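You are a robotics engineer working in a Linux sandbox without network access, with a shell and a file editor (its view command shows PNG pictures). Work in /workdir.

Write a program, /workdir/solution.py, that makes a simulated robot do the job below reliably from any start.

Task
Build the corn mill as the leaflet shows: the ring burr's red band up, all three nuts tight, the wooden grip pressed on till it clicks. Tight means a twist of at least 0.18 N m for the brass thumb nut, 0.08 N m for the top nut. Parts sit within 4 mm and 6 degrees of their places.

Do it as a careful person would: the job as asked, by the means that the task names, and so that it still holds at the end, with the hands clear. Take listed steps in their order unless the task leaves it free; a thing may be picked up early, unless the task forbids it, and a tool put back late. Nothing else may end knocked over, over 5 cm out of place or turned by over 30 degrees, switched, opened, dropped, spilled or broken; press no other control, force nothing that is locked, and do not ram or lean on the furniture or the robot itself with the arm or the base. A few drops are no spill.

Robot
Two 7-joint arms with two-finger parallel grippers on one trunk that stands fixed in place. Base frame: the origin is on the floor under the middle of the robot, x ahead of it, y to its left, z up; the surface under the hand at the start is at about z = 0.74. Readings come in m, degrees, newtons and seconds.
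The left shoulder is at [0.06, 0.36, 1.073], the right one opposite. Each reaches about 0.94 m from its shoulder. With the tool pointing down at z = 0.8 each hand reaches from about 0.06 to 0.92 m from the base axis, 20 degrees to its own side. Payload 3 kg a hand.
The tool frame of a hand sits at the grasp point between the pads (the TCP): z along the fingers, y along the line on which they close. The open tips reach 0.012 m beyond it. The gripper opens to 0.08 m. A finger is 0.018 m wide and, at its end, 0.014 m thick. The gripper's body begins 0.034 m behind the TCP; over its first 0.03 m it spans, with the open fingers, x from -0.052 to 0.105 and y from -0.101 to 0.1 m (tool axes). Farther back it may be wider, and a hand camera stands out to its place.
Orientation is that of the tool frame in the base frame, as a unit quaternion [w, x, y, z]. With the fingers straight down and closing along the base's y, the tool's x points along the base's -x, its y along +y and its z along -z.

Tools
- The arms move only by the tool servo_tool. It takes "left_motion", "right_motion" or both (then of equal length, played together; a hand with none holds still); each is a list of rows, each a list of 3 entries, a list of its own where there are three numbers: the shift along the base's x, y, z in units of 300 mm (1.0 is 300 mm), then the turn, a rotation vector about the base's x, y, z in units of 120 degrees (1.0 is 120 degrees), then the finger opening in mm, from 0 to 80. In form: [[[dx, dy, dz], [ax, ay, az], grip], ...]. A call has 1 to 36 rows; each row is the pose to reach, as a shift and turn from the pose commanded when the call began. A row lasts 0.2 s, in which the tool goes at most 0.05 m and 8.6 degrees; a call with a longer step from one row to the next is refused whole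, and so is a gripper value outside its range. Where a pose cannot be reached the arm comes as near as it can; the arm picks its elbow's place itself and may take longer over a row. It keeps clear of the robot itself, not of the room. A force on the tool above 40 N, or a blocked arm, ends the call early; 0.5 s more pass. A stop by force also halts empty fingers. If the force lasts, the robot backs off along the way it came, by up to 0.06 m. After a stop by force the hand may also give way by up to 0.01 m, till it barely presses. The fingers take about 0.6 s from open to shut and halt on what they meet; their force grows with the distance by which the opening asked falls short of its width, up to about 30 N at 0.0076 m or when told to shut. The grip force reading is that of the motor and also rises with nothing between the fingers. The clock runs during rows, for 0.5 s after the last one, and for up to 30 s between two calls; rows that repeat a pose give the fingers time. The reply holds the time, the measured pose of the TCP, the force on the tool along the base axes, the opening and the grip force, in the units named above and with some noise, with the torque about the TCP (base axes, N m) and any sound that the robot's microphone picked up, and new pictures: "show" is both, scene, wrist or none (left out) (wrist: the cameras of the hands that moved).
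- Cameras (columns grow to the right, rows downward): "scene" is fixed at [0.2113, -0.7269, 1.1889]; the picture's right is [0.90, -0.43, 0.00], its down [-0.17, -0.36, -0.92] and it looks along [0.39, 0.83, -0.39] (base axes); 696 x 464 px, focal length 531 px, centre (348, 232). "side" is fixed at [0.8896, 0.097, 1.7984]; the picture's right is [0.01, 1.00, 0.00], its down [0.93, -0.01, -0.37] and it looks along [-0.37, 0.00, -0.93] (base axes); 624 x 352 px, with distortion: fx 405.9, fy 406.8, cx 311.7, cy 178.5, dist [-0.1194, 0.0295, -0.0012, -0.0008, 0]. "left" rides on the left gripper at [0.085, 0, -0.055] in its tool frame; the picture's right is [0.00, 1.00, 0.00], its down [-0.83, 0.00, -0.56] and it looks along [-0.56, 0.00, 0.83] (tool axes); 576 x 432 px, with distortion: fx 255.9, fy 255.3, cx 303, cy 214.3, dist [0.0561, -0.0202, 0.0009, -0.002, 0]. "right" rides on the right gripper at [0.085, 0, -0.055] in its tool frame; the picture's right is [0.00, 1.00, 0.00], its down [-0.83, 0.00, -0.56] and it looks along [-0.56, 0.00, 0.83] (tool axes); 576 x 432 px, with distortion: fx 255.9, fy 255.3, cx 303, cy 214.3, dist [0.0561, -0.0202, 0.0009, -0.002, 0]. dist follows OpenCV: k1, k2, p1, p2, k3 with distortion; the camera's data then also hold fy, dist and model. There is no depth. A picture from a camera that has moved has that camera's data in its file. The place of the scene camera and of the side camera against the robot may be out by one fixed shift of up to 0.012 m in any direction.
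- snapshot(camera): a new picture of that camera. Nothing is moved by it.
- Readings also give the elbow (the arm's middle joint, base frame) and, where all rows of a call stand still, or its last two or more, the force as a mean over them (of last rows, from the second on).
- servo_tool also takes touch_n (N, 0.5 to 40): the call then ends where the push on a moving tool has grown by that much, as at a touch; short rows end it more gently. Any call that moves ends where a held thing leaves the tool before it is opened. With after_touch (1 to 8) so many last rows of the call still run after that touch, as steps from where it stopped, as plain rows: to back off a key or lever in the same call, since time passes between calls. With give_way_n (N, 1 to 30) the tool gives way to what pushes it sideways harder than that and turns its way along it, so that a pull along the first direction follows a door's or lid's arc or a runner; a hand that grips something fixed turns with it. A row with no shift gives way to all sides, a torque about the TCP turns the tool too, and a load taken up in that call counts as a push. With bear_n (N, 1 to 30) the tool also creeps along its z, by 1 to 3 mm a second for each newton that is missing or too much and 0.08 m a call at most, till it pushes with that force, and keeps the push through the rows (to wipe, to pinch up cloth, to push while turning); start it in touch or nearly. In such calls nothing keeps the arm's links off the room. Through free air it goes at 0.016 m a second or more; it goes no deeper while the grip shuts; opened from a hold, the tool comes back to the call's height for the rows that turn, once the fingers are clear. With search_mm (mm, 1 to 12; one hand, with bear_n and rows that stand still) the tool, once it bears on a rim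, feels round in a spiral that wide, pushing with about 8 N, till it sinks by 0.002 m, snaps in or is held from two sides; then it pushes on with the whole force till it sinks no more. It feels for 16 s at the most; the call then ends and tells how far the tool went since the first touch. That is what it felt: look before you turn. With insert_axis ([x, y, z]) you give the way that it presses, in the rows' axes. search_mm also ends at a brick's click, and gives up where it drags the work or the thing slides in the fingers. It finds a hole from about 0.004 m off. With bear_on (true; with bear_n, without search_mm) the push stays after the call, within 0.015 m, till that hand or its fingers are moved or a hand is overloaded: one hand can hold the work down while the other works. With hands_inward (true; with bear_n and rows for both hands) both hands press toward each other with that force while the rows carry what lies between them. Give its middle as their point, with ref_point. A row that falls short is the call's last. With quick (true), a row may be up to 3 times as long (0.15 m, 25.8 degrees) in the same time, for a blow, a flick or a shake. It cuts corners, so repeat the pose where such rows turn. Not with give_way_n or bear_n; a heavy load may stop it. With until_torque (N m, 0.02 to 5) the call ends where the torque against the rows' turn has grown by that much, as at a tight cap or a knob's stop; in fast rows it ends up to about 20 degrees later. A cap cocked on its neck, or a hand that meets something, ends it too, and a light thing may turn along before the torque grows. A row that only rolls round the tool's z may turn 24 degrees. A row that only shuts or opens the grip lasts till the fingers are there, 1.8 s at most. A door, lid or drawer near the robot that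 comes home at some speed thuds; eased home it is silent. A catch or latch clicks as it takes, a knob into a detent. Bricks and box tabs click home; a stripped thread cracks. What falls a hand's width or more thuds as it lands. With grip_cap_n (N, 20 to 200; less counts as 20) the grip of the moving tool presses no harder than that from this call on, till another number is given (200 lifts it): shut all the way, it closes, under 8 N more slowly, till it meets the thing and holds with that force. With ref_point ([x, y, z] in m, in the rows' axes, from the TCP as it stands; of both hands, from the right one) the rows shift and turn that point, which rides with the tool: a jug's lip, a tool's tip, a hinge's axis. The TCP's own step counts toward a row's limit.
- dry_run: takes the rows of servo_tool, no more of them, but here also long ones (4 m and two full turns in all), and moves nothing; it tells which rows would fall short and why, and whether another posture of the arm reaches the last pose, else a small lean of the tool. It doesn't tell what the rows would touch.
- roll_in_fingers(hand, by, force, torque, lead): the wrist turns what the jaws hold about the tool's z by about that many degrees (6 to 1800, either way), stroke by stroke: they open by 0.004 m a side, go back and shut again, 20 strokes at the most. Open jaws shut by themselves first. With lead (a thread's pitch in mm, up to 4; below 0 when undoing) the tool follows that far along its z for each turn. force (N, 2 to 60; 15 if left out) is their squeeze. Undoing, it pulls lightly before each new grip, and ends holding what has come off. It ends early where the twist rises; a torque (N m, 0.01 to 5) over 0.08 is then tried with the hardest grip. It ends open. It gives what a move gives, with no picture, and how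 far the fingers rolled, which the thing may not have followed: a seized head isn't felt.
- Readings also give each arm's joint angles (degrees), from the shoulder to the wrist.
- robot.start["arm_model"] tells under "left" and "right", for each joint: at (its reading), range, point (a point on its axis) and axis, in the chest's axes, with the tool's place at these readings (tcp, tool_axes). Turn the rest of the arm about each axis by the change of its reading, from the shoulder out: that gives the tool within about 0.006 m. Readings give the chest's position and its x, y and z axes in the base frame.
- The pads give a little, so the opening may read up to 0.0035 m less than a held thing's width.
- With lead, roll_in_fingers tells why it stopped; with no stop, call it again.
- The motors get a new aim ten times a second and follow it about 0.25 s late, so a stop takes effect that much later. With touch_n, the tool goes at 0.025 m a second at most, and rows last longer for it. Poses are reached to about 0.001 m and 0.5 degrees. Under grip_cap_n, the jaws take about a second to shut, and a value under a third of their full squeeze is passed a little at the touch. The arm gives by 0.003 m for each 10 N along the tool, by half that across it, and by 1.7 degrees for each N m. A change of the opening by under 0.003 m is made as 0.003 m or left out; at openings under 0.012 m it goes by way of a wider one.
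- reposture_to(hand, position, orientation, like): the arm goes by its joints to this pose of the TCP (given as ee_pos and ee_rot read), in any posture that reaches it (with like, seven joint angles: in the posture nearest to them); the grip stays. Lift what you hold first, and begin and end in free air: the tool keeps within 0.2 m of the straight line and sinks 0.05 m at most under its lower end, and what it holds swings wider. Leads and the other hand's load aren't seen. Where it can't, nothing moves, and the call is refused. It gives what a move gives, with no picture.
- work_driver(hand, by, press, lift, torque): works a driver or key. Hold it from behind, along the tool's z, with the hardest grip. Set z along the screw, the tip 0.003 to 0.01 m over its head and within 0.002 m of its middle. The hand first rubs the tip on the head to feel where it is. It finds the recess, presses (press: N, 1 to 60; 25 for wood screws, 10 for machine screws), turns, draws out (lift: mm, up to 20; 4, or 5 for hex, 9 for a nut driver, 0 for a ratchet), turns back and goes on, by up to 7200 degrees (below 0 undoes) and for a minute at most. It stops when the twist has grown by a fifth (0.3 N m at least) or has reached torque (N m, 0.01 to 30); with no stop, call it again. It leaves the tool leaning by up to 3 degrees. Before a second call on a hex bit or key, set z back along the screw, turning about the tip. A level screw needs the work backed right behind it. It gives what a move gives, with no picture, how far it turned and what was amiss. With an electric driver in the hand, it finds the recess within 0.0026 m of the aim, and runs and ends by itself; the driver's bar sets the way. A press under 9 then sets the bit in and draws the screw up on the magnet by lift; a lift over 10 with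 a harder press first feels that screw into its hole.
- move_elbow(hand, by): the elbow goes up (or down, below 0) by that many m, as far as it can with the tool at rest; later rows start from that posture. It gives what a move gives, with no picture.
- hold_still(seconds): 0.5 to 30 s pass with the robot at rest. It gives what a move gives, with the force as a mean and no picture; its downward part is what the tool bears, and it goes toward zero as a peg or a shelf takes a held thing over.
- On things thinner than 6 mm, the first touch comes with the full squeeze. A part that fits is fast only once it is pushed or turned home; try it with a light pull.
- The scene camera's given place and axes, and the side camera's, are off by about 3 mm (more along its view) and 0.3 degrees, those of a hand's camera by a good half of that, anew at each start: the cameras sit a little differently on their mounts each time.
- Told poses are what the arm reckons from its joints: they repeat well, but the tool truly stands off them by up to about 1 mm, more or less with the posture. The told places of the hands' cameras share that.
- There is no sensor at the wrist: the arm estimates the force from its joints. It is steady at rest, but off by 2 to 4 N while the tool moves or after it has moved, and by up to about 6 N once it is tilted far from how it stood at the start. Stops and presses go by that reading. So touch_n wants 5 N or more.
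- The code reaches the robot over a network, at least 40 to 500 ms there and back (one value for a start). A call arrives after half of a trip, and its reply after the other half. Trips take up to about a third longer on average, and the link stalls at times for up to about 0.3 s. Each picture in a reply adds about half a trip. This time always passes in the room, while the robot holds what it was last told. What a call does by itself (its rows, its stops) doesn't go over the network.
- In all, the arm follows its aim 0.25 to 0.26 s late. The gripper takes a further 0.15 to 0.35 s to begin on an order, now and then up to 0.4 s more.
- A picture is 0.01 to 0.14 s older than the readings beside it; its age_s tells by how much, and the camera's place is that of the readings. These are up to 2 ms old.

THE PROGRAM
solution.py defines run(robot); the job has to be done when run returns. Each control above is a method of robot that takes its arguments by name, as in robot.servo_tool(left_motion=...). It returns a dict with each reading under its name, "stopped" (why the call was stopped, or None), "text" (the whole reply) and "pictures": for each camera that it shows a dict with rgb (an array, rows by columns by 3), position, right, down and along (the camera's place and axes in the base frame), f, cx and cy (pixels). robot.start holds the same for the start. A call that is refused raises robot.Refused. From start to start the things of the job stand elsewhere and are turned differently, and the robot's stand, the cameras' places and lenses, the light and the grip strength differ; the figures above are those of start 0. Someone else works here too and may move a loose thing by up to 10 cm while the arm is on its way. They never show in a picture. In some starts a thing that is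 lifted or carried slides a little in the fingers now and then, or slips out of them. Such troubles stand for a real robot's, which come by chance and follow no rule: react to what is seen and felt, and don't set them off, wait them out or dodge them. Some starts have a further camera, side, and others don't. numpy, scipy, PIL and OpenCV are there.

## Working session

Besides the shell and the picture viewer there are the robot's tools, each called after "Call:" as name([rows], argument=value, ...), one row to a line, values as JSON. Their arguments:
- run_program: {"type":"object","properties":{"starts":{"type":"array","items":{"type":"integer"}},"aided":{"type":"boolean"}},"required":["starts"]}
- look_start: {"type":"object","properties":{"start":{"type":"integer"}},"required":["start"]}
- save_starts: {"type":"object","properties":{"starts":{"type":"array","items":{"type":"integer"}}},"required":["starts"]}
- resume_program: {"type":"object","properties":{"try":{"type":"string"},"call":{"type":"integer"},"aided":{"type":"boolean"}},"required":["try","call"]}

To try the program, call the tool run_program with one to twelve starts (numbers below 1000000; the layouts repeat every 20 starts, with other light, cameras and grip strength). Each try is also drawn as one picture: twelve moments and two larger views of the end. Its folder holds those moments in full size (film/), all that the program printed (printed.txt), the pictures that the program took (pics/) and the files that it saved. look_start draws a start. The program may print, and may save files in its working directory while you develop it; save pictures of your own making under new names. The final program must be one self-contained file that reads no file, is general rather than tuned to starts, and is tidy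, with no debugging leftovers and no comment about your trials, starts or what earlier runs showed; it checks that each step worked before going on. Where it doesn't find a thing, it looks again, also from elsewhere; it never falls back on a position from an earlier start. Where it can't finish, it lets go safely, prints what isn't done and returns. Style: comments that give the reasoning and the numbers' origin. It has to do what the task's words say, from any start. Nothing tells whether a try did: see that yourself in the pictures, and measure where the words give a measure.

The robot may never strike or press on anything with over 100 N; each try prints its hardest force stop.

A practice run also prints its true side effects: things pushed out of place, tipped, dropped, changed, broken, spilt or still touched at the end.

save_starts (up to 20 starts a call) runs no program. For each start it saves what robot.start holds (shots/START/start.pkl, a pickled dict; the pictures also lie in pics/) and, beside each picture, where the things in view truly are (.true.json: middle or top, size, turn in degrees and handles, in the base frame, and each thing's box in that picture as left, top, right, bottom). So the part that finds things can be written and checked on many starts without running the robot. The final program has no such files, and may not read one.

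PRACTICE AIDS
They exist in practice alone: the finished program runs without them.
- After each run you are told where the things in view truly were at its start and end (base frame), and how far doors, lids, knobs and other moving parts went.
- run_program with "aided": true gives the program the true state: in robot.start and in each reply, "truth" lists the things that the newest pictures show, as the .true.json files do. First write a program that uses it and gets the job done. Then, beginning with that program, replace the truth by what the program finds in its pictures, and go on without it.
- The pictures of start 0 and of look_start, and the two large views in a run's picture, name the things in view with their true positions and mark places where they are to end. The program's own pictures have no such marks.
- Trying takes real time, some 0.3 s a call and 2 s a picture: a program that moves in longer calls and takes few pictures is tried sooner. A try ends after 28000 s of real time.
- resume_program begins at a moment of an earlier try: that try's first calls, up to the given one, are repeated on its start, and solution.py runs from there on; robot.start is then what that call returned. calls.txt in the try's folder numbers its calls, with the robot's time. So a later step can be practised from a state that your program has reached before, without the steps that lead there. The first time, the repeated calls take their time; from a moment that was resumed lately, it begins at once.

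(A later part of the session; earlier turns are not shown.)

```bash
cd /workdir && ls -la . src proto dev && wc -l src/* proto/* dev/*.py
```

```text
.:
total 124
drwxr-xr-x 10 agent agent  4096 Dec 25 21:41 .
drwxr-xr-x 22 root  root   4096 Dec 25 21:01 ..
-rw-r--r--  1 agent agent 23990 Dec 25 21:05 all_true.txt
drwxr-xr-x  2 agent agent  4096 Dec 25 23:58 dev
-rw-r--r--  1 agent agent  1513 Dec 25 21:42 notes.txt
drwxr-xr-x  2 agent agent  4096 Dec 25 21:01 pics
drwxr-xr-x  2 agent agent  4096 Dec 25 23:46 proto
drwxr-xr-x 32 agent agent  4096 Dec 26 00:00 runs
drwxr-xr-x 22 agent agent  4096 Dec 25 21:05 shots
-rw-r--r--  1 agent agent 50812 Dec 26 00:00 solution.py
drwxr-xr-x  2 agent agent  4096 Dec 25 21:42 src
drwxr-xr-x  3 agent agent  4096 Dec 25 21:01 start0
drwxr-xr-x  2 agent agent  4096 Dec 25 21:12 v

dev:
total 124
drwxr-xr-x  2 agent agent  4096 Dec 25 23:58 .
drwxr-xr-x 10 agent agent  4096 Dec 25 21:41 ..
-rw-r--r--  1 agent agent  2598 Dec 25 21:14 base.py
-rw-r--r--  1 agent agent  1562 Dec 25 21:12 cam.py
-rw-r--r--  1 agent agent  3091 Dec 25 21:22 exp.py
-rw-r--r--  1 agent agent  2069 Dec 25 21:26 kin.py
-rw-r--r--  1 agent agent 39752 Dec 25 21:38 layouts.pkl
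-rw-r--r--  1 agent agent   362 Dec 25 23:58 logs.py
-rw-r--r--  1 agent agent  2592 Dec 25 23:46 mock.py
-rw-r--r--  1 agent agent   740 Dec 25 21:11 mont.py
-rw-r--r--  1 agent agent   694 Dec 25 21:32 pad.py
-rw-r--r--  1 agent agent   471 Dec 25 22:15 short.py
-rw-r--r--  1 agent agent  1172 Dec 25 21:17 t1.py
-rw-r--r--  1 agent agent   562 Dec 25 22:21 t10.py
-rw-r--r--  1 agent agent  1181 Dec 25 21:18 t2.py
-rw-r--r--  1 agent agent   777 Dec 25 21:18 t3.py
-rw-r--r--  1 agent agent   649 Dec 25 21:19 t4.py
-rw-r--r--  1 agent agent   562 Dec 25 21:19 t5.py
-rw-r--r--  1 agent agent   834 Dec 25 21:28 t6.py
-rw-r--r--  1 agent agent   689 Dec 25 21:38 t7.py
-rw-r--r--  1 agent agent   671 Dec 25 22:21 t8.py
-rw-r--r--  1 agent agent   527 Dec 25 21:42 t9.py

proto:
total 36
drwxr-xr-x  2 agent agent  4096 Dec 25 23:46 .
drwxr-xr-x 10 agent agent  4096 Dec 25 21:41 ..
-rw-r--r--  1 agent agent  2908 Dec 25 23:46 exp_rig.py
-rw-r--r--  1 agent agent  3552 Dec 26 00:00 exp_top.py
-rw-r--r--  1 agent agent 16952 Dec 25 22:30 job1.py

src:
total 44
drwxr-xr-x  2 agent agent  4096 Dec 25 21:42 .
drwxr-xr-x 10 agent agent  4096 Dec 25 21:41 ..
-rw-r--r--  1 agent agent  2621 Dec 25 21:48 a_geometry.py
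-rw-r--r--  1 agent agent 10415 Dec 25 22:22 b_shapes.py
-rw-r--r--  1 agent agent  7278 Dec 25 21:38 c_arms.py
-rw-r--r--  1 agent agent  9994 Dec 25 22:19 d_planner.py
   96 src/a_geometry.py
  193 src/b_shapes.py
  138 src/c_arms.py
  198 src/d_planner.py
   53 proto/exp_rig.py
   58 proto/exp_top.py
  288 proto/job1.py
   51 dev/base.py
   27 dev/cam.py
   59 dev/exp.py
   33 dev/kin.py
   13 dev/logs.py
   40 dev/mock.py
   14 dev/mont.py
   13 dev/pad.py
    7 dev/short.py
   17 dev/t1.py
   10 dev/t10.py
   21 dev/t2.py
   13 dev/t3.py
   13 dev/t4.py
   11 dev/t5.py
    9 dev/t6.py
   11 dev/t7.py
    8 dev/t8.py
    9 dev/t9.py
 1403 total
```

```bash
cd /workdir && cat src/a_geometry.py src/b_shapes.py
```

```text
"""Build the corn mill of the leaflet with a two-armed robot."""
import math
from dataclasses import dataclass
from functools import cached_property, lru_cache

import cv2
import numpy as np
from scipy import ndimage
from scipy.sparse.csgraph import dijkstra
from scipy.spatial.transform import Rotation

MM = 0.001
TABLE = 0.74  # height of the work top
UP = np.array([0.0, 0.0, 1.0])


# ---------------------------------------------------------------- poses (4 x 4 matrices, metres)

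def turn(axis, degrees):
    """A pure rotation about one of the axes "x", "y", "z"."""
    pose = np.eye(4)
    pose[:3, :3] = Rotation.from_euler(axis, degrees, degrees=True).as_matrix()
    return pose


def shift(x=0.0, y=0.0, z=0.0):
    """A pure translation, given in mm like all sizes of the parts."""
    pose = np.eye(4)
    pose[:3, 3] = np.array([x, y, z]) * MM
    return pose


def moved(pose, offset):
    """The pose, shifted along the base's axes."""
    result = pose.copy()
    result[:3, 3] += offset
    return result


def raised(pose, mm):
    return moved(pose, UP * mm * MM)


def on_table(x, y, yaw=0.0):
    return moved(turn("z", yaw), [x, y, TABLE])


def inverse(pose):
    result = np.eye(4)
    result[:3, :3] = pose[:3, :3].T
    result[:3, 3] = -pose[:3, :3].T @ pose[:3, 3]
    return result


def apply(pose, points):
    return points @ pose[:3, :3].T + pose[:3, 3]


def yaw_of(pose):
    return math.degrees(math.atan2(pose[1, 0], pose[0, 0]))


def lean_of(pose):
    """Degrees between the pose's z and the vertical."""
    return math.degrees(math.acos(np.clip(pose[2, 2], -1, 1)))


def wrap(degrees, period=360.0):
    return (degrees + period / 2) % period - period / 2


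def rotation_between(start, end):
    """Rotation vector (degrees, base axes) that turns one pose's axes into the other's."""
    return Rotation.from_matrix(end[:3, :3] @ start[:3, :3].T).as_rotvec(degrees=True)


def gap(a, b):
    return float(np.linalg.norm(a[:3, 3] - b[:3, 3]))


def unit(vectors):
    return vectors / np.maximum(np.linalg.norm(vectors, axis=-1, keepdims=True), 1e-12)


def hand_down(yaw=0.0, tilt=0.0):
    """Fingers down; at yaw 0 the camera is on the robot's side. A positive tilt lifts the camera over the fingers."""
    return turn("z", yaw) @ turn("y", tilt + 180)




def between(start, end, share):
    """The pose that lies that share of the straight way from one pose to another."""
    pose = moved(start, share * (end[:3, 3] - start[:3, 3]))
    pose[:3, :3] = Rotation.from_rotvec(share * rotation_between(start, end), degrees=True).as_matrix() @ start[:3, :3]
    return pose
# ---------------------------------------------------------------- solids
# Each solid gives its signed distance (for clearances and for what hides what) and its edges as seen from an eye.

def line(start, end, step):
    """Points along a straight edge, with their tangents."""
    start, end = np.asarray(start, float), np.asarray(end, float)
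    count = max(1, round(np.linalg.norm(end - start) / step))
    share = (np.arange(count)[:, None] + 0.5) / count
    return np.c_[start + share * (end - start), np.tile(unit(end - start), (count, 1))]


class Box:
    def __init__(self, x, y, z):
        self.low, self.high = np.array([x, y, z], float).T * MM

    def distance(self, points):
        over = np.abs(points - (self.low + self.high) / 2) - (self.high - self.low) / 2
        return np.linalg.norm(np.maximum(over, 0), axis=-1) + np.minimum(over.max(-1), 0)

    def edges(self, eye, step):
        found = []
        for axis in range(3):
            for a in (self.low, self.high):
                for b in (self.low, self.high):
                    start = self.low.copy()
                    start[(axis + 1) % 3], start[(axis + 2) % 3] = a[(axis + 1) % 3], b[(axis + 2) % 3]
                    end = start.copy()
                    end[axis] = self.high[axis]
                    found.append(line(start, end, step))
        return np.vstack(found)


class Lathe:
    """A turned solid. Its closed profile of (radius, height) points runs up the outside and down the inside."""

    def __init__(self, profile, at=np.eye(4)):
        self.profile = np.array(profile, float) * MM
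        self.at, self.back = at, inverse(at)
        reach, bottom, top = self.profile[:, 0].max(), self.profile[:, 1].min(), self.profile[:, 1].max()
        corners = apply(at, np.array([[-reach, -reach, bottom], [reach, reach, top]]))
        self.low, self.high = corners.min(0), corners.max(0)
        sides = np.stack([self.profile, np.roll(self.profile, -1, 0)], 1)
        self.sides = sides[sides[:, :, 0].max(1) > 0]

    def distance(self, points):
        local = apply(self.back, points)
        r, z = np.hypot(local[..., 0], local[..., 1])[..., None], local[..., 2:]
        (r0, z0), (dr, dz) = self.sides[:, 0].T, (self.sides[:, 1] - self.sides[:, 0]).T
        share = np.clip(((r - r0) * dr + (z - z0) * dz) / (dr * dr + dz * dz), 0, 1)
        nearest = np.sqrt(((r - r0 - share * dr) ** 2 + (z - z0 - share * dz) ** 2).min(-1))
        crossed = ((z0 > z) != (z0 + dz > z)) & (r < r0 + (z - z0) * dr / np.where(dz == 0, 1, dz))
        return np.where(crossed.sum(-1) % 2, -nearest, nearest)

    def edges(self, eye, step):
        eye = apply(self.back, eye)
        found = []
        for r, z in self.profile[self.profile[:, 0] > 0]:
            a = np.linspace(0, 2 * np.pi, max(8, round(2 * np.pi * r / step)), endpoint=False)
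            found.append(np.c_[r * np.cos(a), r * np.sin(a), z + 0 * a, -np.sin(a), np.cos(a), 0 * a])
        for (r0, z0), (r1, z1) in self.sides[self.sides[:, 1, 1] - self.sides[:, 0, 1] > 1.5 * MM]:
            # The two lines along which the line of sight grazes this band of the outside.
            cosine = (r0 + (r1 - r0) / (z1 - z0) * (eye[2] - z0)) / max(np.hypot(eye[0], eye[1]), 1e-6)
            for sign in (-1, 1) if abs(cosine) < 1 else ():
                a = math.atan2(eye[1], eye[0]) + sign * math.acos(cosine)
                c, s = math.cos(a), math.sin(a)
                found.append(line([r0 * c, r0 * s, z0], [r1 * c, r1 * s, z1], step))
        found = np.vstack(found)
        return np.c_[apply(self.at, found[:, :3]), found[:, 3:] @ self.at[:3, :3].T]


class Hexagon:
    """An upright six-sided prism with two flats across x."""

    def __init__(self, across_flats, bottom, top):
        self.half, self.bottom, self.top = across_flats / 2 * MM, bottom * MM, top * MM
        angles = np.radians([0, 60, 120])
        self.normals = np.array([np.cos(angles), np.sin(angles)])

    def distance(self, points):
        sideways = np.abs(points[..., :2] @ self.normals).max(-1) - self.half
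        return np.maximum(sideways, np.maximum(self.bottom - points[..., 2], points[..., 2] - self.top))

    def edges(self, eye, step):
        angles = np.radians(np.arange(30, 391, 60))
        corners = np.c_[np.cos(angles), np.sin(angles)] * self.half / math.cos(math.pi / 6)
        return np.vstack([line([*a, z], [*b, z], step / 2)
                          for a, b in zip(corners, corners[1:]) for z in (self.bottom, self.top)])


def rod(radius, bottom, top, at=np.eye(4)):
    return Lathe([(0, bottom), (radius, bottom), (radius, top), (0, top)], at)


class Shape:
    """Solids, less holes, plus solids that stand in the holes."""

    def __init__(self, solids, holes=(), inserts=()):
        self.solids, self.holes, self.inserts = list(solids), list(holes), list(inserts)
        self.low = np.min([s.low for s in self.solids], 0)
        self.high = np.max([s.high for s in self.solids], 0)
        self.middle = (self.low + self.high) / 2
        self.radius = float(np.linalg.norm(self.high - self.low) / 2)

    def distance(self, points):
        result = np.min([s.distance(points) for s in self.solids], 0)
        for hole in self.holes:
            # The 0.3 mm keep a hole that ends flush with a face from leaving a skin there.
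            result = np.maximum(result, 0.3 * MM - hole.distance(points))
        for insert in self.inserts:
            result = np.minimum(result, insert.distance(points))
        return result

    def edges(self, eye, step):
        found = np.vstack([s.edges(eye, step) for s in self.solids + self.holes + self.inserts])
        return found[np.abs(self.distance(found[:, :3])) < 0.4 * MM]

    @cached_property
    def outline(self):
        """Points on the edges. Two shapes that collide have such points of one inside the other."""
        points = np.vstack([self.edges(eye, 6 * MM)[:, :3] for eye in np.eye(3)])
        return np.unique(points.round(4), axis=0)

    def nearest(self, points, far):
        """The least distance of the points from the shape, up to `far`."""
        points = points[((points > self.low - far) & (points < self.high + far)).all(1)]
        return min(far, self.distance(points).min()) if len(points) else far

    def hides(self, points, eye):
        """Which points are out of the eye's sight: each ray is walked in steps as long as its way is free."""
        way = unit(eye - points)
        with np.errstate(divide="ignore", invalid="ignore"):
            a, b = (self.low - points) / way, (self.high - points) / way
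        walked = np.maximum(np.nanmax(np.minimum(a, b), 1), 1.2 * MM)
        leaves = np.minimum(np.nanmin(np.maximum(a, b), 1), np.linalg.norm(eye - points, axis=1))
        hidden = np.zeros(len(points), bool)
        for count in range(24):
            going = np.flatnonzero((walked < leaves) & ~hidden)
            if not len(going):
                break
            free = self.distance(points[going] + way[going] * walked[going, None])
            hidden[going] = free < -0.1 * MM
            walked[going] += np.maximum(free, (1 + 0.25 * count) * MM)
        return hidden


# ---------------------------------------------------------------- the kit
# Sizes in mm, measured in close pictures. Each part's origin is at the bottom of its main axis. The body's x runs
# along its two posts and its drawer opening faces -y.

POST = 64  # the posts stand this far from the spindle
BODY = Shape(
    [Box((-88, 88), (-115, 70), (0, 14)), Box((-76, 76), (-58, 58), (14, 85))]
    + [Lathe([(0, 85), (9, 85), (9, 87), (6, 87), (6, 138), (2.7, 138), (2.7, 161), (0, 161)], shift(x))
       for x in (-POST, POST)],
    [Lathe([(0, 47), (22, 47), (22, 67), (27.7, 67), (27.7, 85), (0, 85)]), Box((-31, 31), (-58, 45), (14, 47))],
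    [Lathe([(5.5, 50), (8.5, 50), (8.5, 65), (5.5, 65)])])
DRAWER = Shape(
    [Box((-27.5, 27.5), (0, 98), (0, 30)), Box((-36, 36), (-12, 0), (0, 36)),
     Lathe([(0, 12), (4, 12), (4, 22), (9, 22), (9, 32), (0, 32)], shift(z=18) @ turn("x", 90))],
    [Box((-24.5, 24.5), (3, 95), (3, 30))])
PEG_BLOCK = Shape([Box((-30, 30), (-30, 30), (0, 21))])
SPINDLE = Shape([Lathe([(0, 0), (4, 0), (4, 15), (8, 15), (8, 19), (4, 19), (4, 119), (3.75, 130), (2.7, 130),
                        (2.7, 143), (0, 143)])])
CONE = Shape([Lathe([(0, 0), (17.5, 0), (11, 15), (11, 29), (0, 29)])], [Hexagon(9.8, 0, 29)])
RING = Shape([Lathe([(18, 0), (27, 0), (27, 28), (21, 28)])])
HOPPER = Shape([Lathe([(28, 0), (31, 0), (31, 12), (26, 12), (49, 36), (49, 51), (45.5, 51), (45.5, 37), (21, 12),
                       (21, 10), (28, 10)])])
BRIDGE = Shape([Box((-78, 78), (-11, 11), (0, 12))],
               [rod(5, 0, 12), rod(3.9, 0, 12, shift(-POST)), rod(3.9, 0, 12, shift(POST))])
THUMB_NUT = Shape([Lathe([(3.3, 0), (8, 0), (8, 3), (12.7, 3), (12.7, 15), (3.3, 15)])])
SPACER = Shape([Lathe([(4.8, 0), (9.5, 0), (9.5, 20), (5, 20)])])
CRANK_ARM = 77  # from the crank's hexagon to its peg
CRANK = Shape([rod(12, 0, 10), Box((0, CRANK_ARM), (-7.7, 7.7), (0, 10)), rod(11, 0, 10, shift(CRANK_ARM)),
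               Lathe([(0, 10), (3, 10), (3, 19), (2.2, 22), (0, 22)], shift(CRANK_ARM))], [Hexagon(8, 0, 10)])
TOP_NUT = Shape([Lathe([(3, 0), (12, 0), (12.7, 16), (10.5, 20), (0, 20), (0, 14), (3, 14)])])
GRIP = Shape([Lathe([(3, 0), (9.5, 0), (12, 9), (14, 26), (11, 33), (0, 33), (0, 14), (3, 14)])])
# The leaflet's board leans back by 25 degrees from its foot edge.
LEAFLET_SLOPE = turn("x", -25)
LEAFLET = Shape([Box((-210, 210), (0, 100), (0, 293))])
WALL = Shape([Box((0, 100), (-900, 900), (0, 900))])


@lru_cache(maxsize=None)
def hand_shape(opening):
    """The hand in the tool's axes, at an opening in whole mm."""
    solids = [Box((-19.5, 19.5), (-103, 103), (-105, -34)), Box((-32, 32), (-45, 45), (-110, -66)),  # palm
              Box((-52, -28), (-17, 17), (-80, -44)),  # the block on its back
              Box((75, 110), (-13, 13), (-82, -48)), rod(6, 0, 54, shift(30, 0, -95) @ turn("y", 68)),  # camera, stalk
              Box((-30, 30), (-90, 90), (-150, -110)), rod(46, -250, -110)]  # wrist
    for side in (-1, 1):
        for half, near, far, z in ((9, 0, 14, (-9, 12)), (9.5, 9, 21, (-19, -9)), (10.5, 14, 27, (-34, -19))):
            solids.append(Box((-half, half), sorted([side * (opening / 2 + near), side * (opening / 2 + far)]), z))
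    return Shape(solids)
```

```bash
cd /workdir && cat src/c_arms.py src/d_planner.py
```

```text
# ---------------------------------------------------------------- the arms

class Kinematics:
    """One arm's geometry, from the axes that the robot tells. Joint angles are in radians; all works on batches."""

    def __init__(self, model, chest):
        self.at = np.radians(model["at"])
        self.low, self.high = np.radians(model["range"]).T
        self.points = np.array(model["point"]) + chest
        self.axes = unit(np.array(model["axis"], float))
        self.cross = np.array([np.cross(np.eye(3), axis) for axis in self.axes])
        self.tool = moved(np.eye(4), np.array(model["tcp"]) + chest)
        self.tool[:3, :3] = Rotation.from_matrix(np.array(model["tool_axes"]).T).as_matrix()

    def chain(self, joints):
        """The tool's pose, and each joint's point and axis."""
        angle = (np.atleast_2d(joints) - self.at)[..., None, None]
        steps = np.tile(np.eye(4), angle.shape[:2] + (1, 1))
        steps[..., :3, :3] += np.sin(angle) * self.cross + (1 - np.cos(angle)) * (self.cross @ self.cross)
        steps[..., :3, 3] = self.points - (steps[..., :3, :3] @ self.points[..., None])[..., 0]
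        for joint in range(1, 7):
            steps[:, joint] = steps[:, joint - 1] @ steps[:, joint]
        points = (steps[..., :3, :3] @ self.points[..., None])[..., 0] + steps[..., :3, 3]
        return steps[:, 6] @ self.tool, points, (steps[..., :3, :3] @ self.axes[..., None])[..., 0]

    def jacobian(self, joints):
        """The tool's pose and how it follows the joints; a radian of turn weighs like 0.3 m."""
        tool, points, axes = self.chain(joints)
        return tool, np.concatenate([np.cross(axes, tool[:, None, :3, 3] - points), 0.3 * axes], 2).transpose(0, 2, 1)

    def solve(self, poses, seeds, rounds=25, relax=0.0):
        """Damped least squares. With relax, the spare freedom takes the joints off their limits."""
        joints = np.array(seeds, float)
        middle, half = (self.high + self.low) / 2, (self.high - self.low) / 2
        for count in range(rounds):
            tool, jacobian = self.jacobian(joints)
            twist = Rotation.from_matrix(poses[:, :3, :3] @ tool[:, :3, :3].transpose(0, 2, 1)).as_rotvec()
            error = np.c_[poses[:, :3, 3] - tool[:, :3, 3], 0.3 * twist]
            wish = -((joints - middle) / half) ** 7 * relax * (count < rounds - 6)
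            rest = error[..., None] - jacobian @ wish[..., None]
            back = jacobian.transpose(0, 2, 1)
            change = wish + (back @ np.linalg.solve(jacobian @ back + 1e-4 * np.eye(6), rest))[..., 0]
            change /= np.maximum(1, np.abs(change).max(1) / 0.35)[:, None]
            joints = np.clip(joints + change, self.low, self.high)
        return joints, np.linalg.norm(error, axis=1) < 1 * MM

    def strain(self, joints):
        """How awkward postures are: near a joint's limit, a singularity or the arm's own links. About 0 is easy."""
        joints = np.atleast_2d(joints)
        room = np.degrees(np.minimum(joints - self.low, self.high - joints))
        tool, jacobian = self.jacobian(joints)
        weakest = np.linalg.svd(jacobian, compute_uv=False)[:, -1]
        return ((np.maximum(0, 1 - room / 22) ** 2).sum(1) * 6 + np.maximum(0, 1 - weakest / 0.09) ** 2 * 8
                + 0.35 * joints[:, 2] ** 2 + 0.2 * joints[:, 4] ** 2)

    def postures(self, poses):
        """The easiest posture for each pose and its strain (infinite where there is none)."""
        poses = np.array(poses)
        away = poses[:, :3, 3] - self.points[0]
        bearing = np.arctan2(away[:, 1], away[:, 0]) * np.sign(self.axes[0, 2])
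        # The search starts with the elbow up or swung to either side, and the last joint wound either way.
        seeds = np.radians([[swing, 15, -swing, 130, 0, 45, roll] for swing in (0, -55, 55) for roll in (-140, 40)])
        seeds = (seeds[:, None] + bearing[:, None] * np.eye(7)[0]).reshape(-1, 7)
        joints, reached = self.solve(np.tile(poses, (6, 1, 1)), np.clip(seeds, self.low, self.high), 45, 0.5)
        strain = np.where(reached, self.strain(joints), np.inf).reshape(6, -1)
        best, index = strain.argmin(0), np.arange(len(poses))
        return joints.reshape(6, -1, 7)[best, index], strain[best, index]

    def links(self, joints):
        """Centres of the balls that wrap the arm from its shoulder to its wrist."""
        points = self.chain(joints)[1]
        share = np.linspace(0, 1, 6)[:, None]
        return np.concatenate([points[:, None, a] + share * (points[:, None, b] - points[:, None, a])
                               for a, b in ((1, 2), (3, 4))], 1)


class Arm:
    """One arm with its hand. All moves are worked out from the measured pose."""

    def __init__(self, robot, side, readings):
        self.robot, self.side, self.readings = robot, side, readings
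        self.kinematics = Kinematics(robot.start["arm_model"][side], np.array(robot.start["chest position"]))
        self.grip = 80.0  # the opening asked for, mm
        self.held = None  # the part in the fingers
        self.in_hand = None  # its pose in the tool's axes

    def reading(self, name):
        return np.array(self.readings[f"{self.side}_{name}"], float)

    @property
    def pose(self):
        pose = moved(np.eye(4), self.reading("ee_pos"))
        pose[:3, :3] = Rotation.from_quat(np.roll(self.reading("ee_rot"), -1)).as_matrix()
        return pose

    @property
    def joints(self):
        return np.radians(self.reading("joint angles"))

    @property
    def opening(self):
        return float(self.reading("gripper_width")) / MM

    def call(self, control, **arguments):
        reply = getattr(self.robot, control)(**arguments)
        self.readings.update(reply)
        return reply

    def servo(self, rows, **options):
        """Rows of (shift in m, rotation vector in degrees). Tells why the call was stopped, if it was."""
        motion = [[list(offset / 0.3), list(twist / 120), float(self.grip)] for offset, twist in rows]
        return self.call("servo_tool", **{f"{self.side}_motion": motion}, **options)["stopped"]

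    def move(self, target, step=40.0, **options):
        """Goes straight to a pose, by `step` mm a row (0.2 s)."""
        offset, twist = target[:3, 3] - self.pose[:3, 3], rotation_between(self.pose, target)
        count = max(1, math.ceil(max(np.linalg.norm(offset) / MM / step, np.linalg.norm(twist) / min(8, step))))
        for done in range(0, count, 36):
            shares = np.arange(1, min(36, count - done) + 1) / count
            stopped = self.servo([(offset * share, twist * share) for share in shares], **options)
            if stopped:
                return stopped
        return None

    def stay(self, rows=1, **options):
        return self.servo([(np.zeros(3), np.zeros(3))] * rows, **options)

    def set_grip(self, opening, **options):
        self.grip = min(80.0, opening)
        self.stay(2, **options)

    def reposture(self, joints):
        pose = self.kinematics.chain(joints)[0][0]
        orientation = np.roll(Rotation.from_matrix(pose[:3, :3]).as_quat(), 1)
        return self.call("reposture_to", hand=self.side, position=list(pose[:3, 3]), orientation=list(orientation),
                         like=list(np.degrees(joints)))["stopped"]


# ---------------------------------------------------------------- what stands where, and ways among it

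class Trouble(Exception):
    """A step didn't work; the message says how."""


@dataclass(eq=False)
class Thing:
    name: str
    shape: Shape
    pose: np.ndarray = None  # None while its place isn't known
    fitted: bool = False


FAR = 40 * MM  # clearances beyond this are all the same
LINK_RADIUS = 75 * MM


def apart(shape, pose, other, other_pose):
    """Distance between two shapes, up to FAR."""
    relative = inverse(other_pose) @ pose
    middle = apply(relative, shape.middle)
    if np.linalg.norm(middle - np.clip(middle, other.low, other.high)) > shape.radius + FAR:
        return FAR
    return min(other.nearest(apply(relative, shape.outline), FAR),
               shape.nearest(apply(inverse(relative), other.outline), FAR))


class Planner:
    """Clearances in the room, and travel by ways that keep them."""

    def __init__(self, arms, things):
        self.arms, self.things = arms, things

    def standing(self, ignore=()):
        carried = [arm.held for arm in self.arms]
        return [t for t in self.things if t.pose is not None and t not in ignore and t not in carried]

    def room(self, shape, pose, ignore=()):
        """Distance of a shape from the nearest thing."""
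        return min([FAR] + [apart(shape, pose, t.shape, t.pose) for t in self.standing(ignore)])

    @staticmethod
    def height(shape, pose):
        return (shape.outline @ pose[2, :3]).min() + pose[2, 3] - TABLE

    def link_room(self, arm, joints):
        """Distance of the arm's links from the table and the things, and of its hand from its own column."""
        balls = arm.kinematics.links(joints)[0]
        nearest = [t.shape.nearest(apply(inverse(t.pose), balls), LINK_RADIUS + FAR) for t in self.standing()]
        column = np.linspace(balls[0] - [0, 0, 0.33], balls[0], 6)
        own = hand_shape(80).nearest(apply(inverse(arm.kinematics.chain(joints)[0][0]), column), LINK_RADIUS + FAR)
        return min(nearest + [own, balls[:, 2].min() - TABLE]) - LINK_RADIUS

    def other_arm_room(self, arm, joints):
        """Distance from the other arm; each hand counts as two balls of 0.13 m."""
        def balls(which, angles):
            hand = apply(which.kinematics.chain(angles)[0][0], np.array([[0.01, 0, -0.06], [0, 0, -0.16]]))
            return np.vstack([which.kinematics.links(angles)[0], hand]), np.r_[np.full(12, LINK_RADIUS), 0.13, 0.13]
        other = next(a for a in self.arms if a is not arm)
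        (mine, my_radii), (its, its_radii) = balls(arm, joints), balls(other, other.joints)
        return (np.linalg.norm(mine[:, None] - its, axis=2) - my_radii[:, None] - its_radii).min()

    def travel_room(self, arm, joints):
        """The least clearance of the whole arm with its load."""
        tool = arm.kinematics.chain(joints)[0][0]
        shapes = [(hand_shape(round(arm.opening)), tool)] + ([(arm.held.shape, tool @ arm.in_hand)] if arm.held else [])
        return min([self.link_room(arm, joints), self.other_arm_room(arm, joints)]
                   + [min(self.room(*placed), self.height(*placed)) for placed in shapes])

    def passable(self, arm, start, end, end_rooms):
        """Can the joints turn evenly from one posture to another?

        25 mm of room are asked, except near ends that have less themselves.
        """
        count = 3 + int(np.abs(end - start).max() / math.radians(4))
        path = np.linspace(start, end, count)
        places = arm.kinematics.chain(path)[0][:, :3, 3]
        for index in sorted(range(1, count - 1), key=lambda i: -(i & -i)):  # coarse steps first
            asked = min(0.7 * room + 0.08 * np.linalg.norm(places[index] - at)
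                        for room, at in zip(end_rooms, places[[0, -1]]))
            if self.travel_room(arm, path[index]) < min(asked, 25 * MM):
                return False
        return True

    def hops(self, arm, start, end):
        """The robot turns its joints evenly only if the tool stays near the straight line, so long ways are halved."""
        places = arm.kinematics.chain(np.linspace(start, end, 9))[0][:, :3, 3]
        bulge = np.linalg.norm(places - np.linspace(places[0], places[-1], 9), axis=1).max()
        sink = min(places[0, 2], places[-1, 2]) - places[:, 2].min()
        if bulge < 0.12 and sink < 0.03 and np.abs(end - start).max() < math.radians(200):
            return [end]
        return self.hops(arm, start, (start + end) / 2) + self.hops(arm, (start + end) / 2, end)

    @staticmethod
    def ladder(arm, joints):
        """Postures with the tool higher and higher over its place, or as near to that as the arm gets."""
        kinematics = arm.kinematics
        pose, rungs = kinematics.chain(joints)[0][0], [joints]
        for rise in np.arange(0.05, max(0.06, TABLE + 0.45 - pose[2, 3]), 0.06):
            joints = kinematics.solve(moved(pose, UP * rise)[None], joints[None], 10)[0][0]
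            rungs.append(np.clip(joints, kinematics.low + 0.08, kinematics.high - 0.08))
        return rungs

    def route(self, arm, goal):
        """The shortest free way to a posture, by the ladders over both ends and their middle.

        Only the links on what is so far the shortest way get checked.
        """
        start = arm.joints
        ladders = [self.ladder(arm, joints) for joints in (start, goal, (start + goal) / 2)]
        nodes = np.array([start, goal] + [rung for ladder in ladders for rung in ladder[1:]])
        rooms = np.array([self.travel_room(arm, joints) for joints in nodes])
        usable = (rooms > np.clip(0.7 * rooms[:2].min(), 0, 25 * MM)) | (np.arange(len(nodes)) < 2)
        nodes, rooms = nodes[usable], rooms[usable]
        lengths = np.abs(nodes[:, None] - nodes).max(2) + 0.7  # each hop also takes time to start and stop
        checked = set()
        while True:
            total, previous = dijkstra(lengths, indices=1, return_predecessors=True)
            if np.isinf(total[0]):
                return None
            path = [0]
            while path[-1] != 1:
                path.append(previous[path[-1]])
            for a, b in zip(path, path[1:]):
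                if (a, b) not in checked and not self.passable(arm, nodes[a], nodes[b], rooms[[a, b]]):
                    lengths[a, b] = lengths[b, a] = np.inf
                    break
                checked.add((a, b))
            else:
                return [hop for a, b in zip(path, path[1:]) for hop in self.hops(arm, nodes[a], nodes[b])]

    def travel(self, arm, goal):
        route = self.route(arm, goal)
        if route is None:
            raise Trouble(f"no free way for the {arm.side} arm")
        for joints in route:
            try:
                stopped = arm.reposture(joints)
            except arm.robot.Refused as refusal:
                raise Trouble(f"the {arm.side} arm can't go there") from refusal
            if stopped:
                raise Trouble(f"the {arm.side} arm was stopped on its way: {stopped}")

    def park(self, arm):
        """Takes an arm out to its own side, where the other one never needs to go."""
        sign = 1 if arm.side == "left" else -1
        pose = moved(hand_down(45 * sign), [0.30, 0.70 * sign, 1.15])
        if gap(arm.pose, pose) > 0.02:
            self.travel(arm, arm.kinematics.postures([pose])[0][0])

    def make_way(self, arm):
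        for other in self.arms:
            if other is not arm:
                self.park(other)

    def postures_along(self, arm, ways):
        """For each way of tool poses: the posture at its first pose, and the highest strain along it."""
        kinematics = arm.kinematics
        results = []
        # Near the shoulder a posture may serve one end of a way only, so it is sought from both ends.
        for poses in (ways, ways[:, ::-1]):
            joints, strain = kinematics.postures(poses[:, 0])
            ends = [joints]
            for step in range(1, poses.shape[1]):
                joints, reached = kinematics.solve(poses[:, step], ends[-1], 12)
                smooth = reached & (np.abs(joints - ends[-1]).max(1) < math.radians(40))
                strain = np.where(smooth, np.maximum(strain, kinematics.strain(joints)), np.inf)
                ends.append(joints)
            results.append((ends[0 if poses is ways else -1], strain))
        (forward, forward_strain), (backward, backward_strain) = results
        return (np.where((backward_strain < forward_strain)[:, None], backward, forward),
                np.minimum(forward_strain, backward_strain))

    def way_cost(self, way, opening, ignore):
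        """What it costs to pass close by things: nothing from 12 mm of room on, and no way under 1.5 mm."""
        hand, room = hand_shape(round(opening)), FAR
        if self.height(hand, way[-1]) < 1 * MM:
            return np.inf
        for start, end in zip(way[::-1], way[-2::-1]):
            for share in np.linspace(0, 1, 2 + int(gap(start, end) / (25 * MM))):
                room = min(room, self.room(hand, between(start, end, share), ignore))
                if room < 1.5 * MM:
                    return np.inf
        return 8 * max(0.0, 1 - room / (12 * MM)) ** 2

    def options(self, arms, ways, opening, ignore=()):
        """The ways that an arm can go, as (cost, arm, number of the way, first posture), the cheapest first."""
        costs = np.array([self.way_cost(way, opening, ignore) for way in ways])
        free, found = np.flatnonzero(costs < np.inf), []
        for arm in arms if len(free) else ():
            postures, strains = self.postures_along(arm, np.array(ways)[free])
            found += [(costs[number] + strain + 0.1 * np.abs(joints - arm.joints).max(), arm, number, joints)
                      for number, joints, strain in zip(free, postures, strains)
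                      if strain < np.inf and self.link_room(arm, joints) > 0]
        return sorted(found, key=lambda option: option[0])
```

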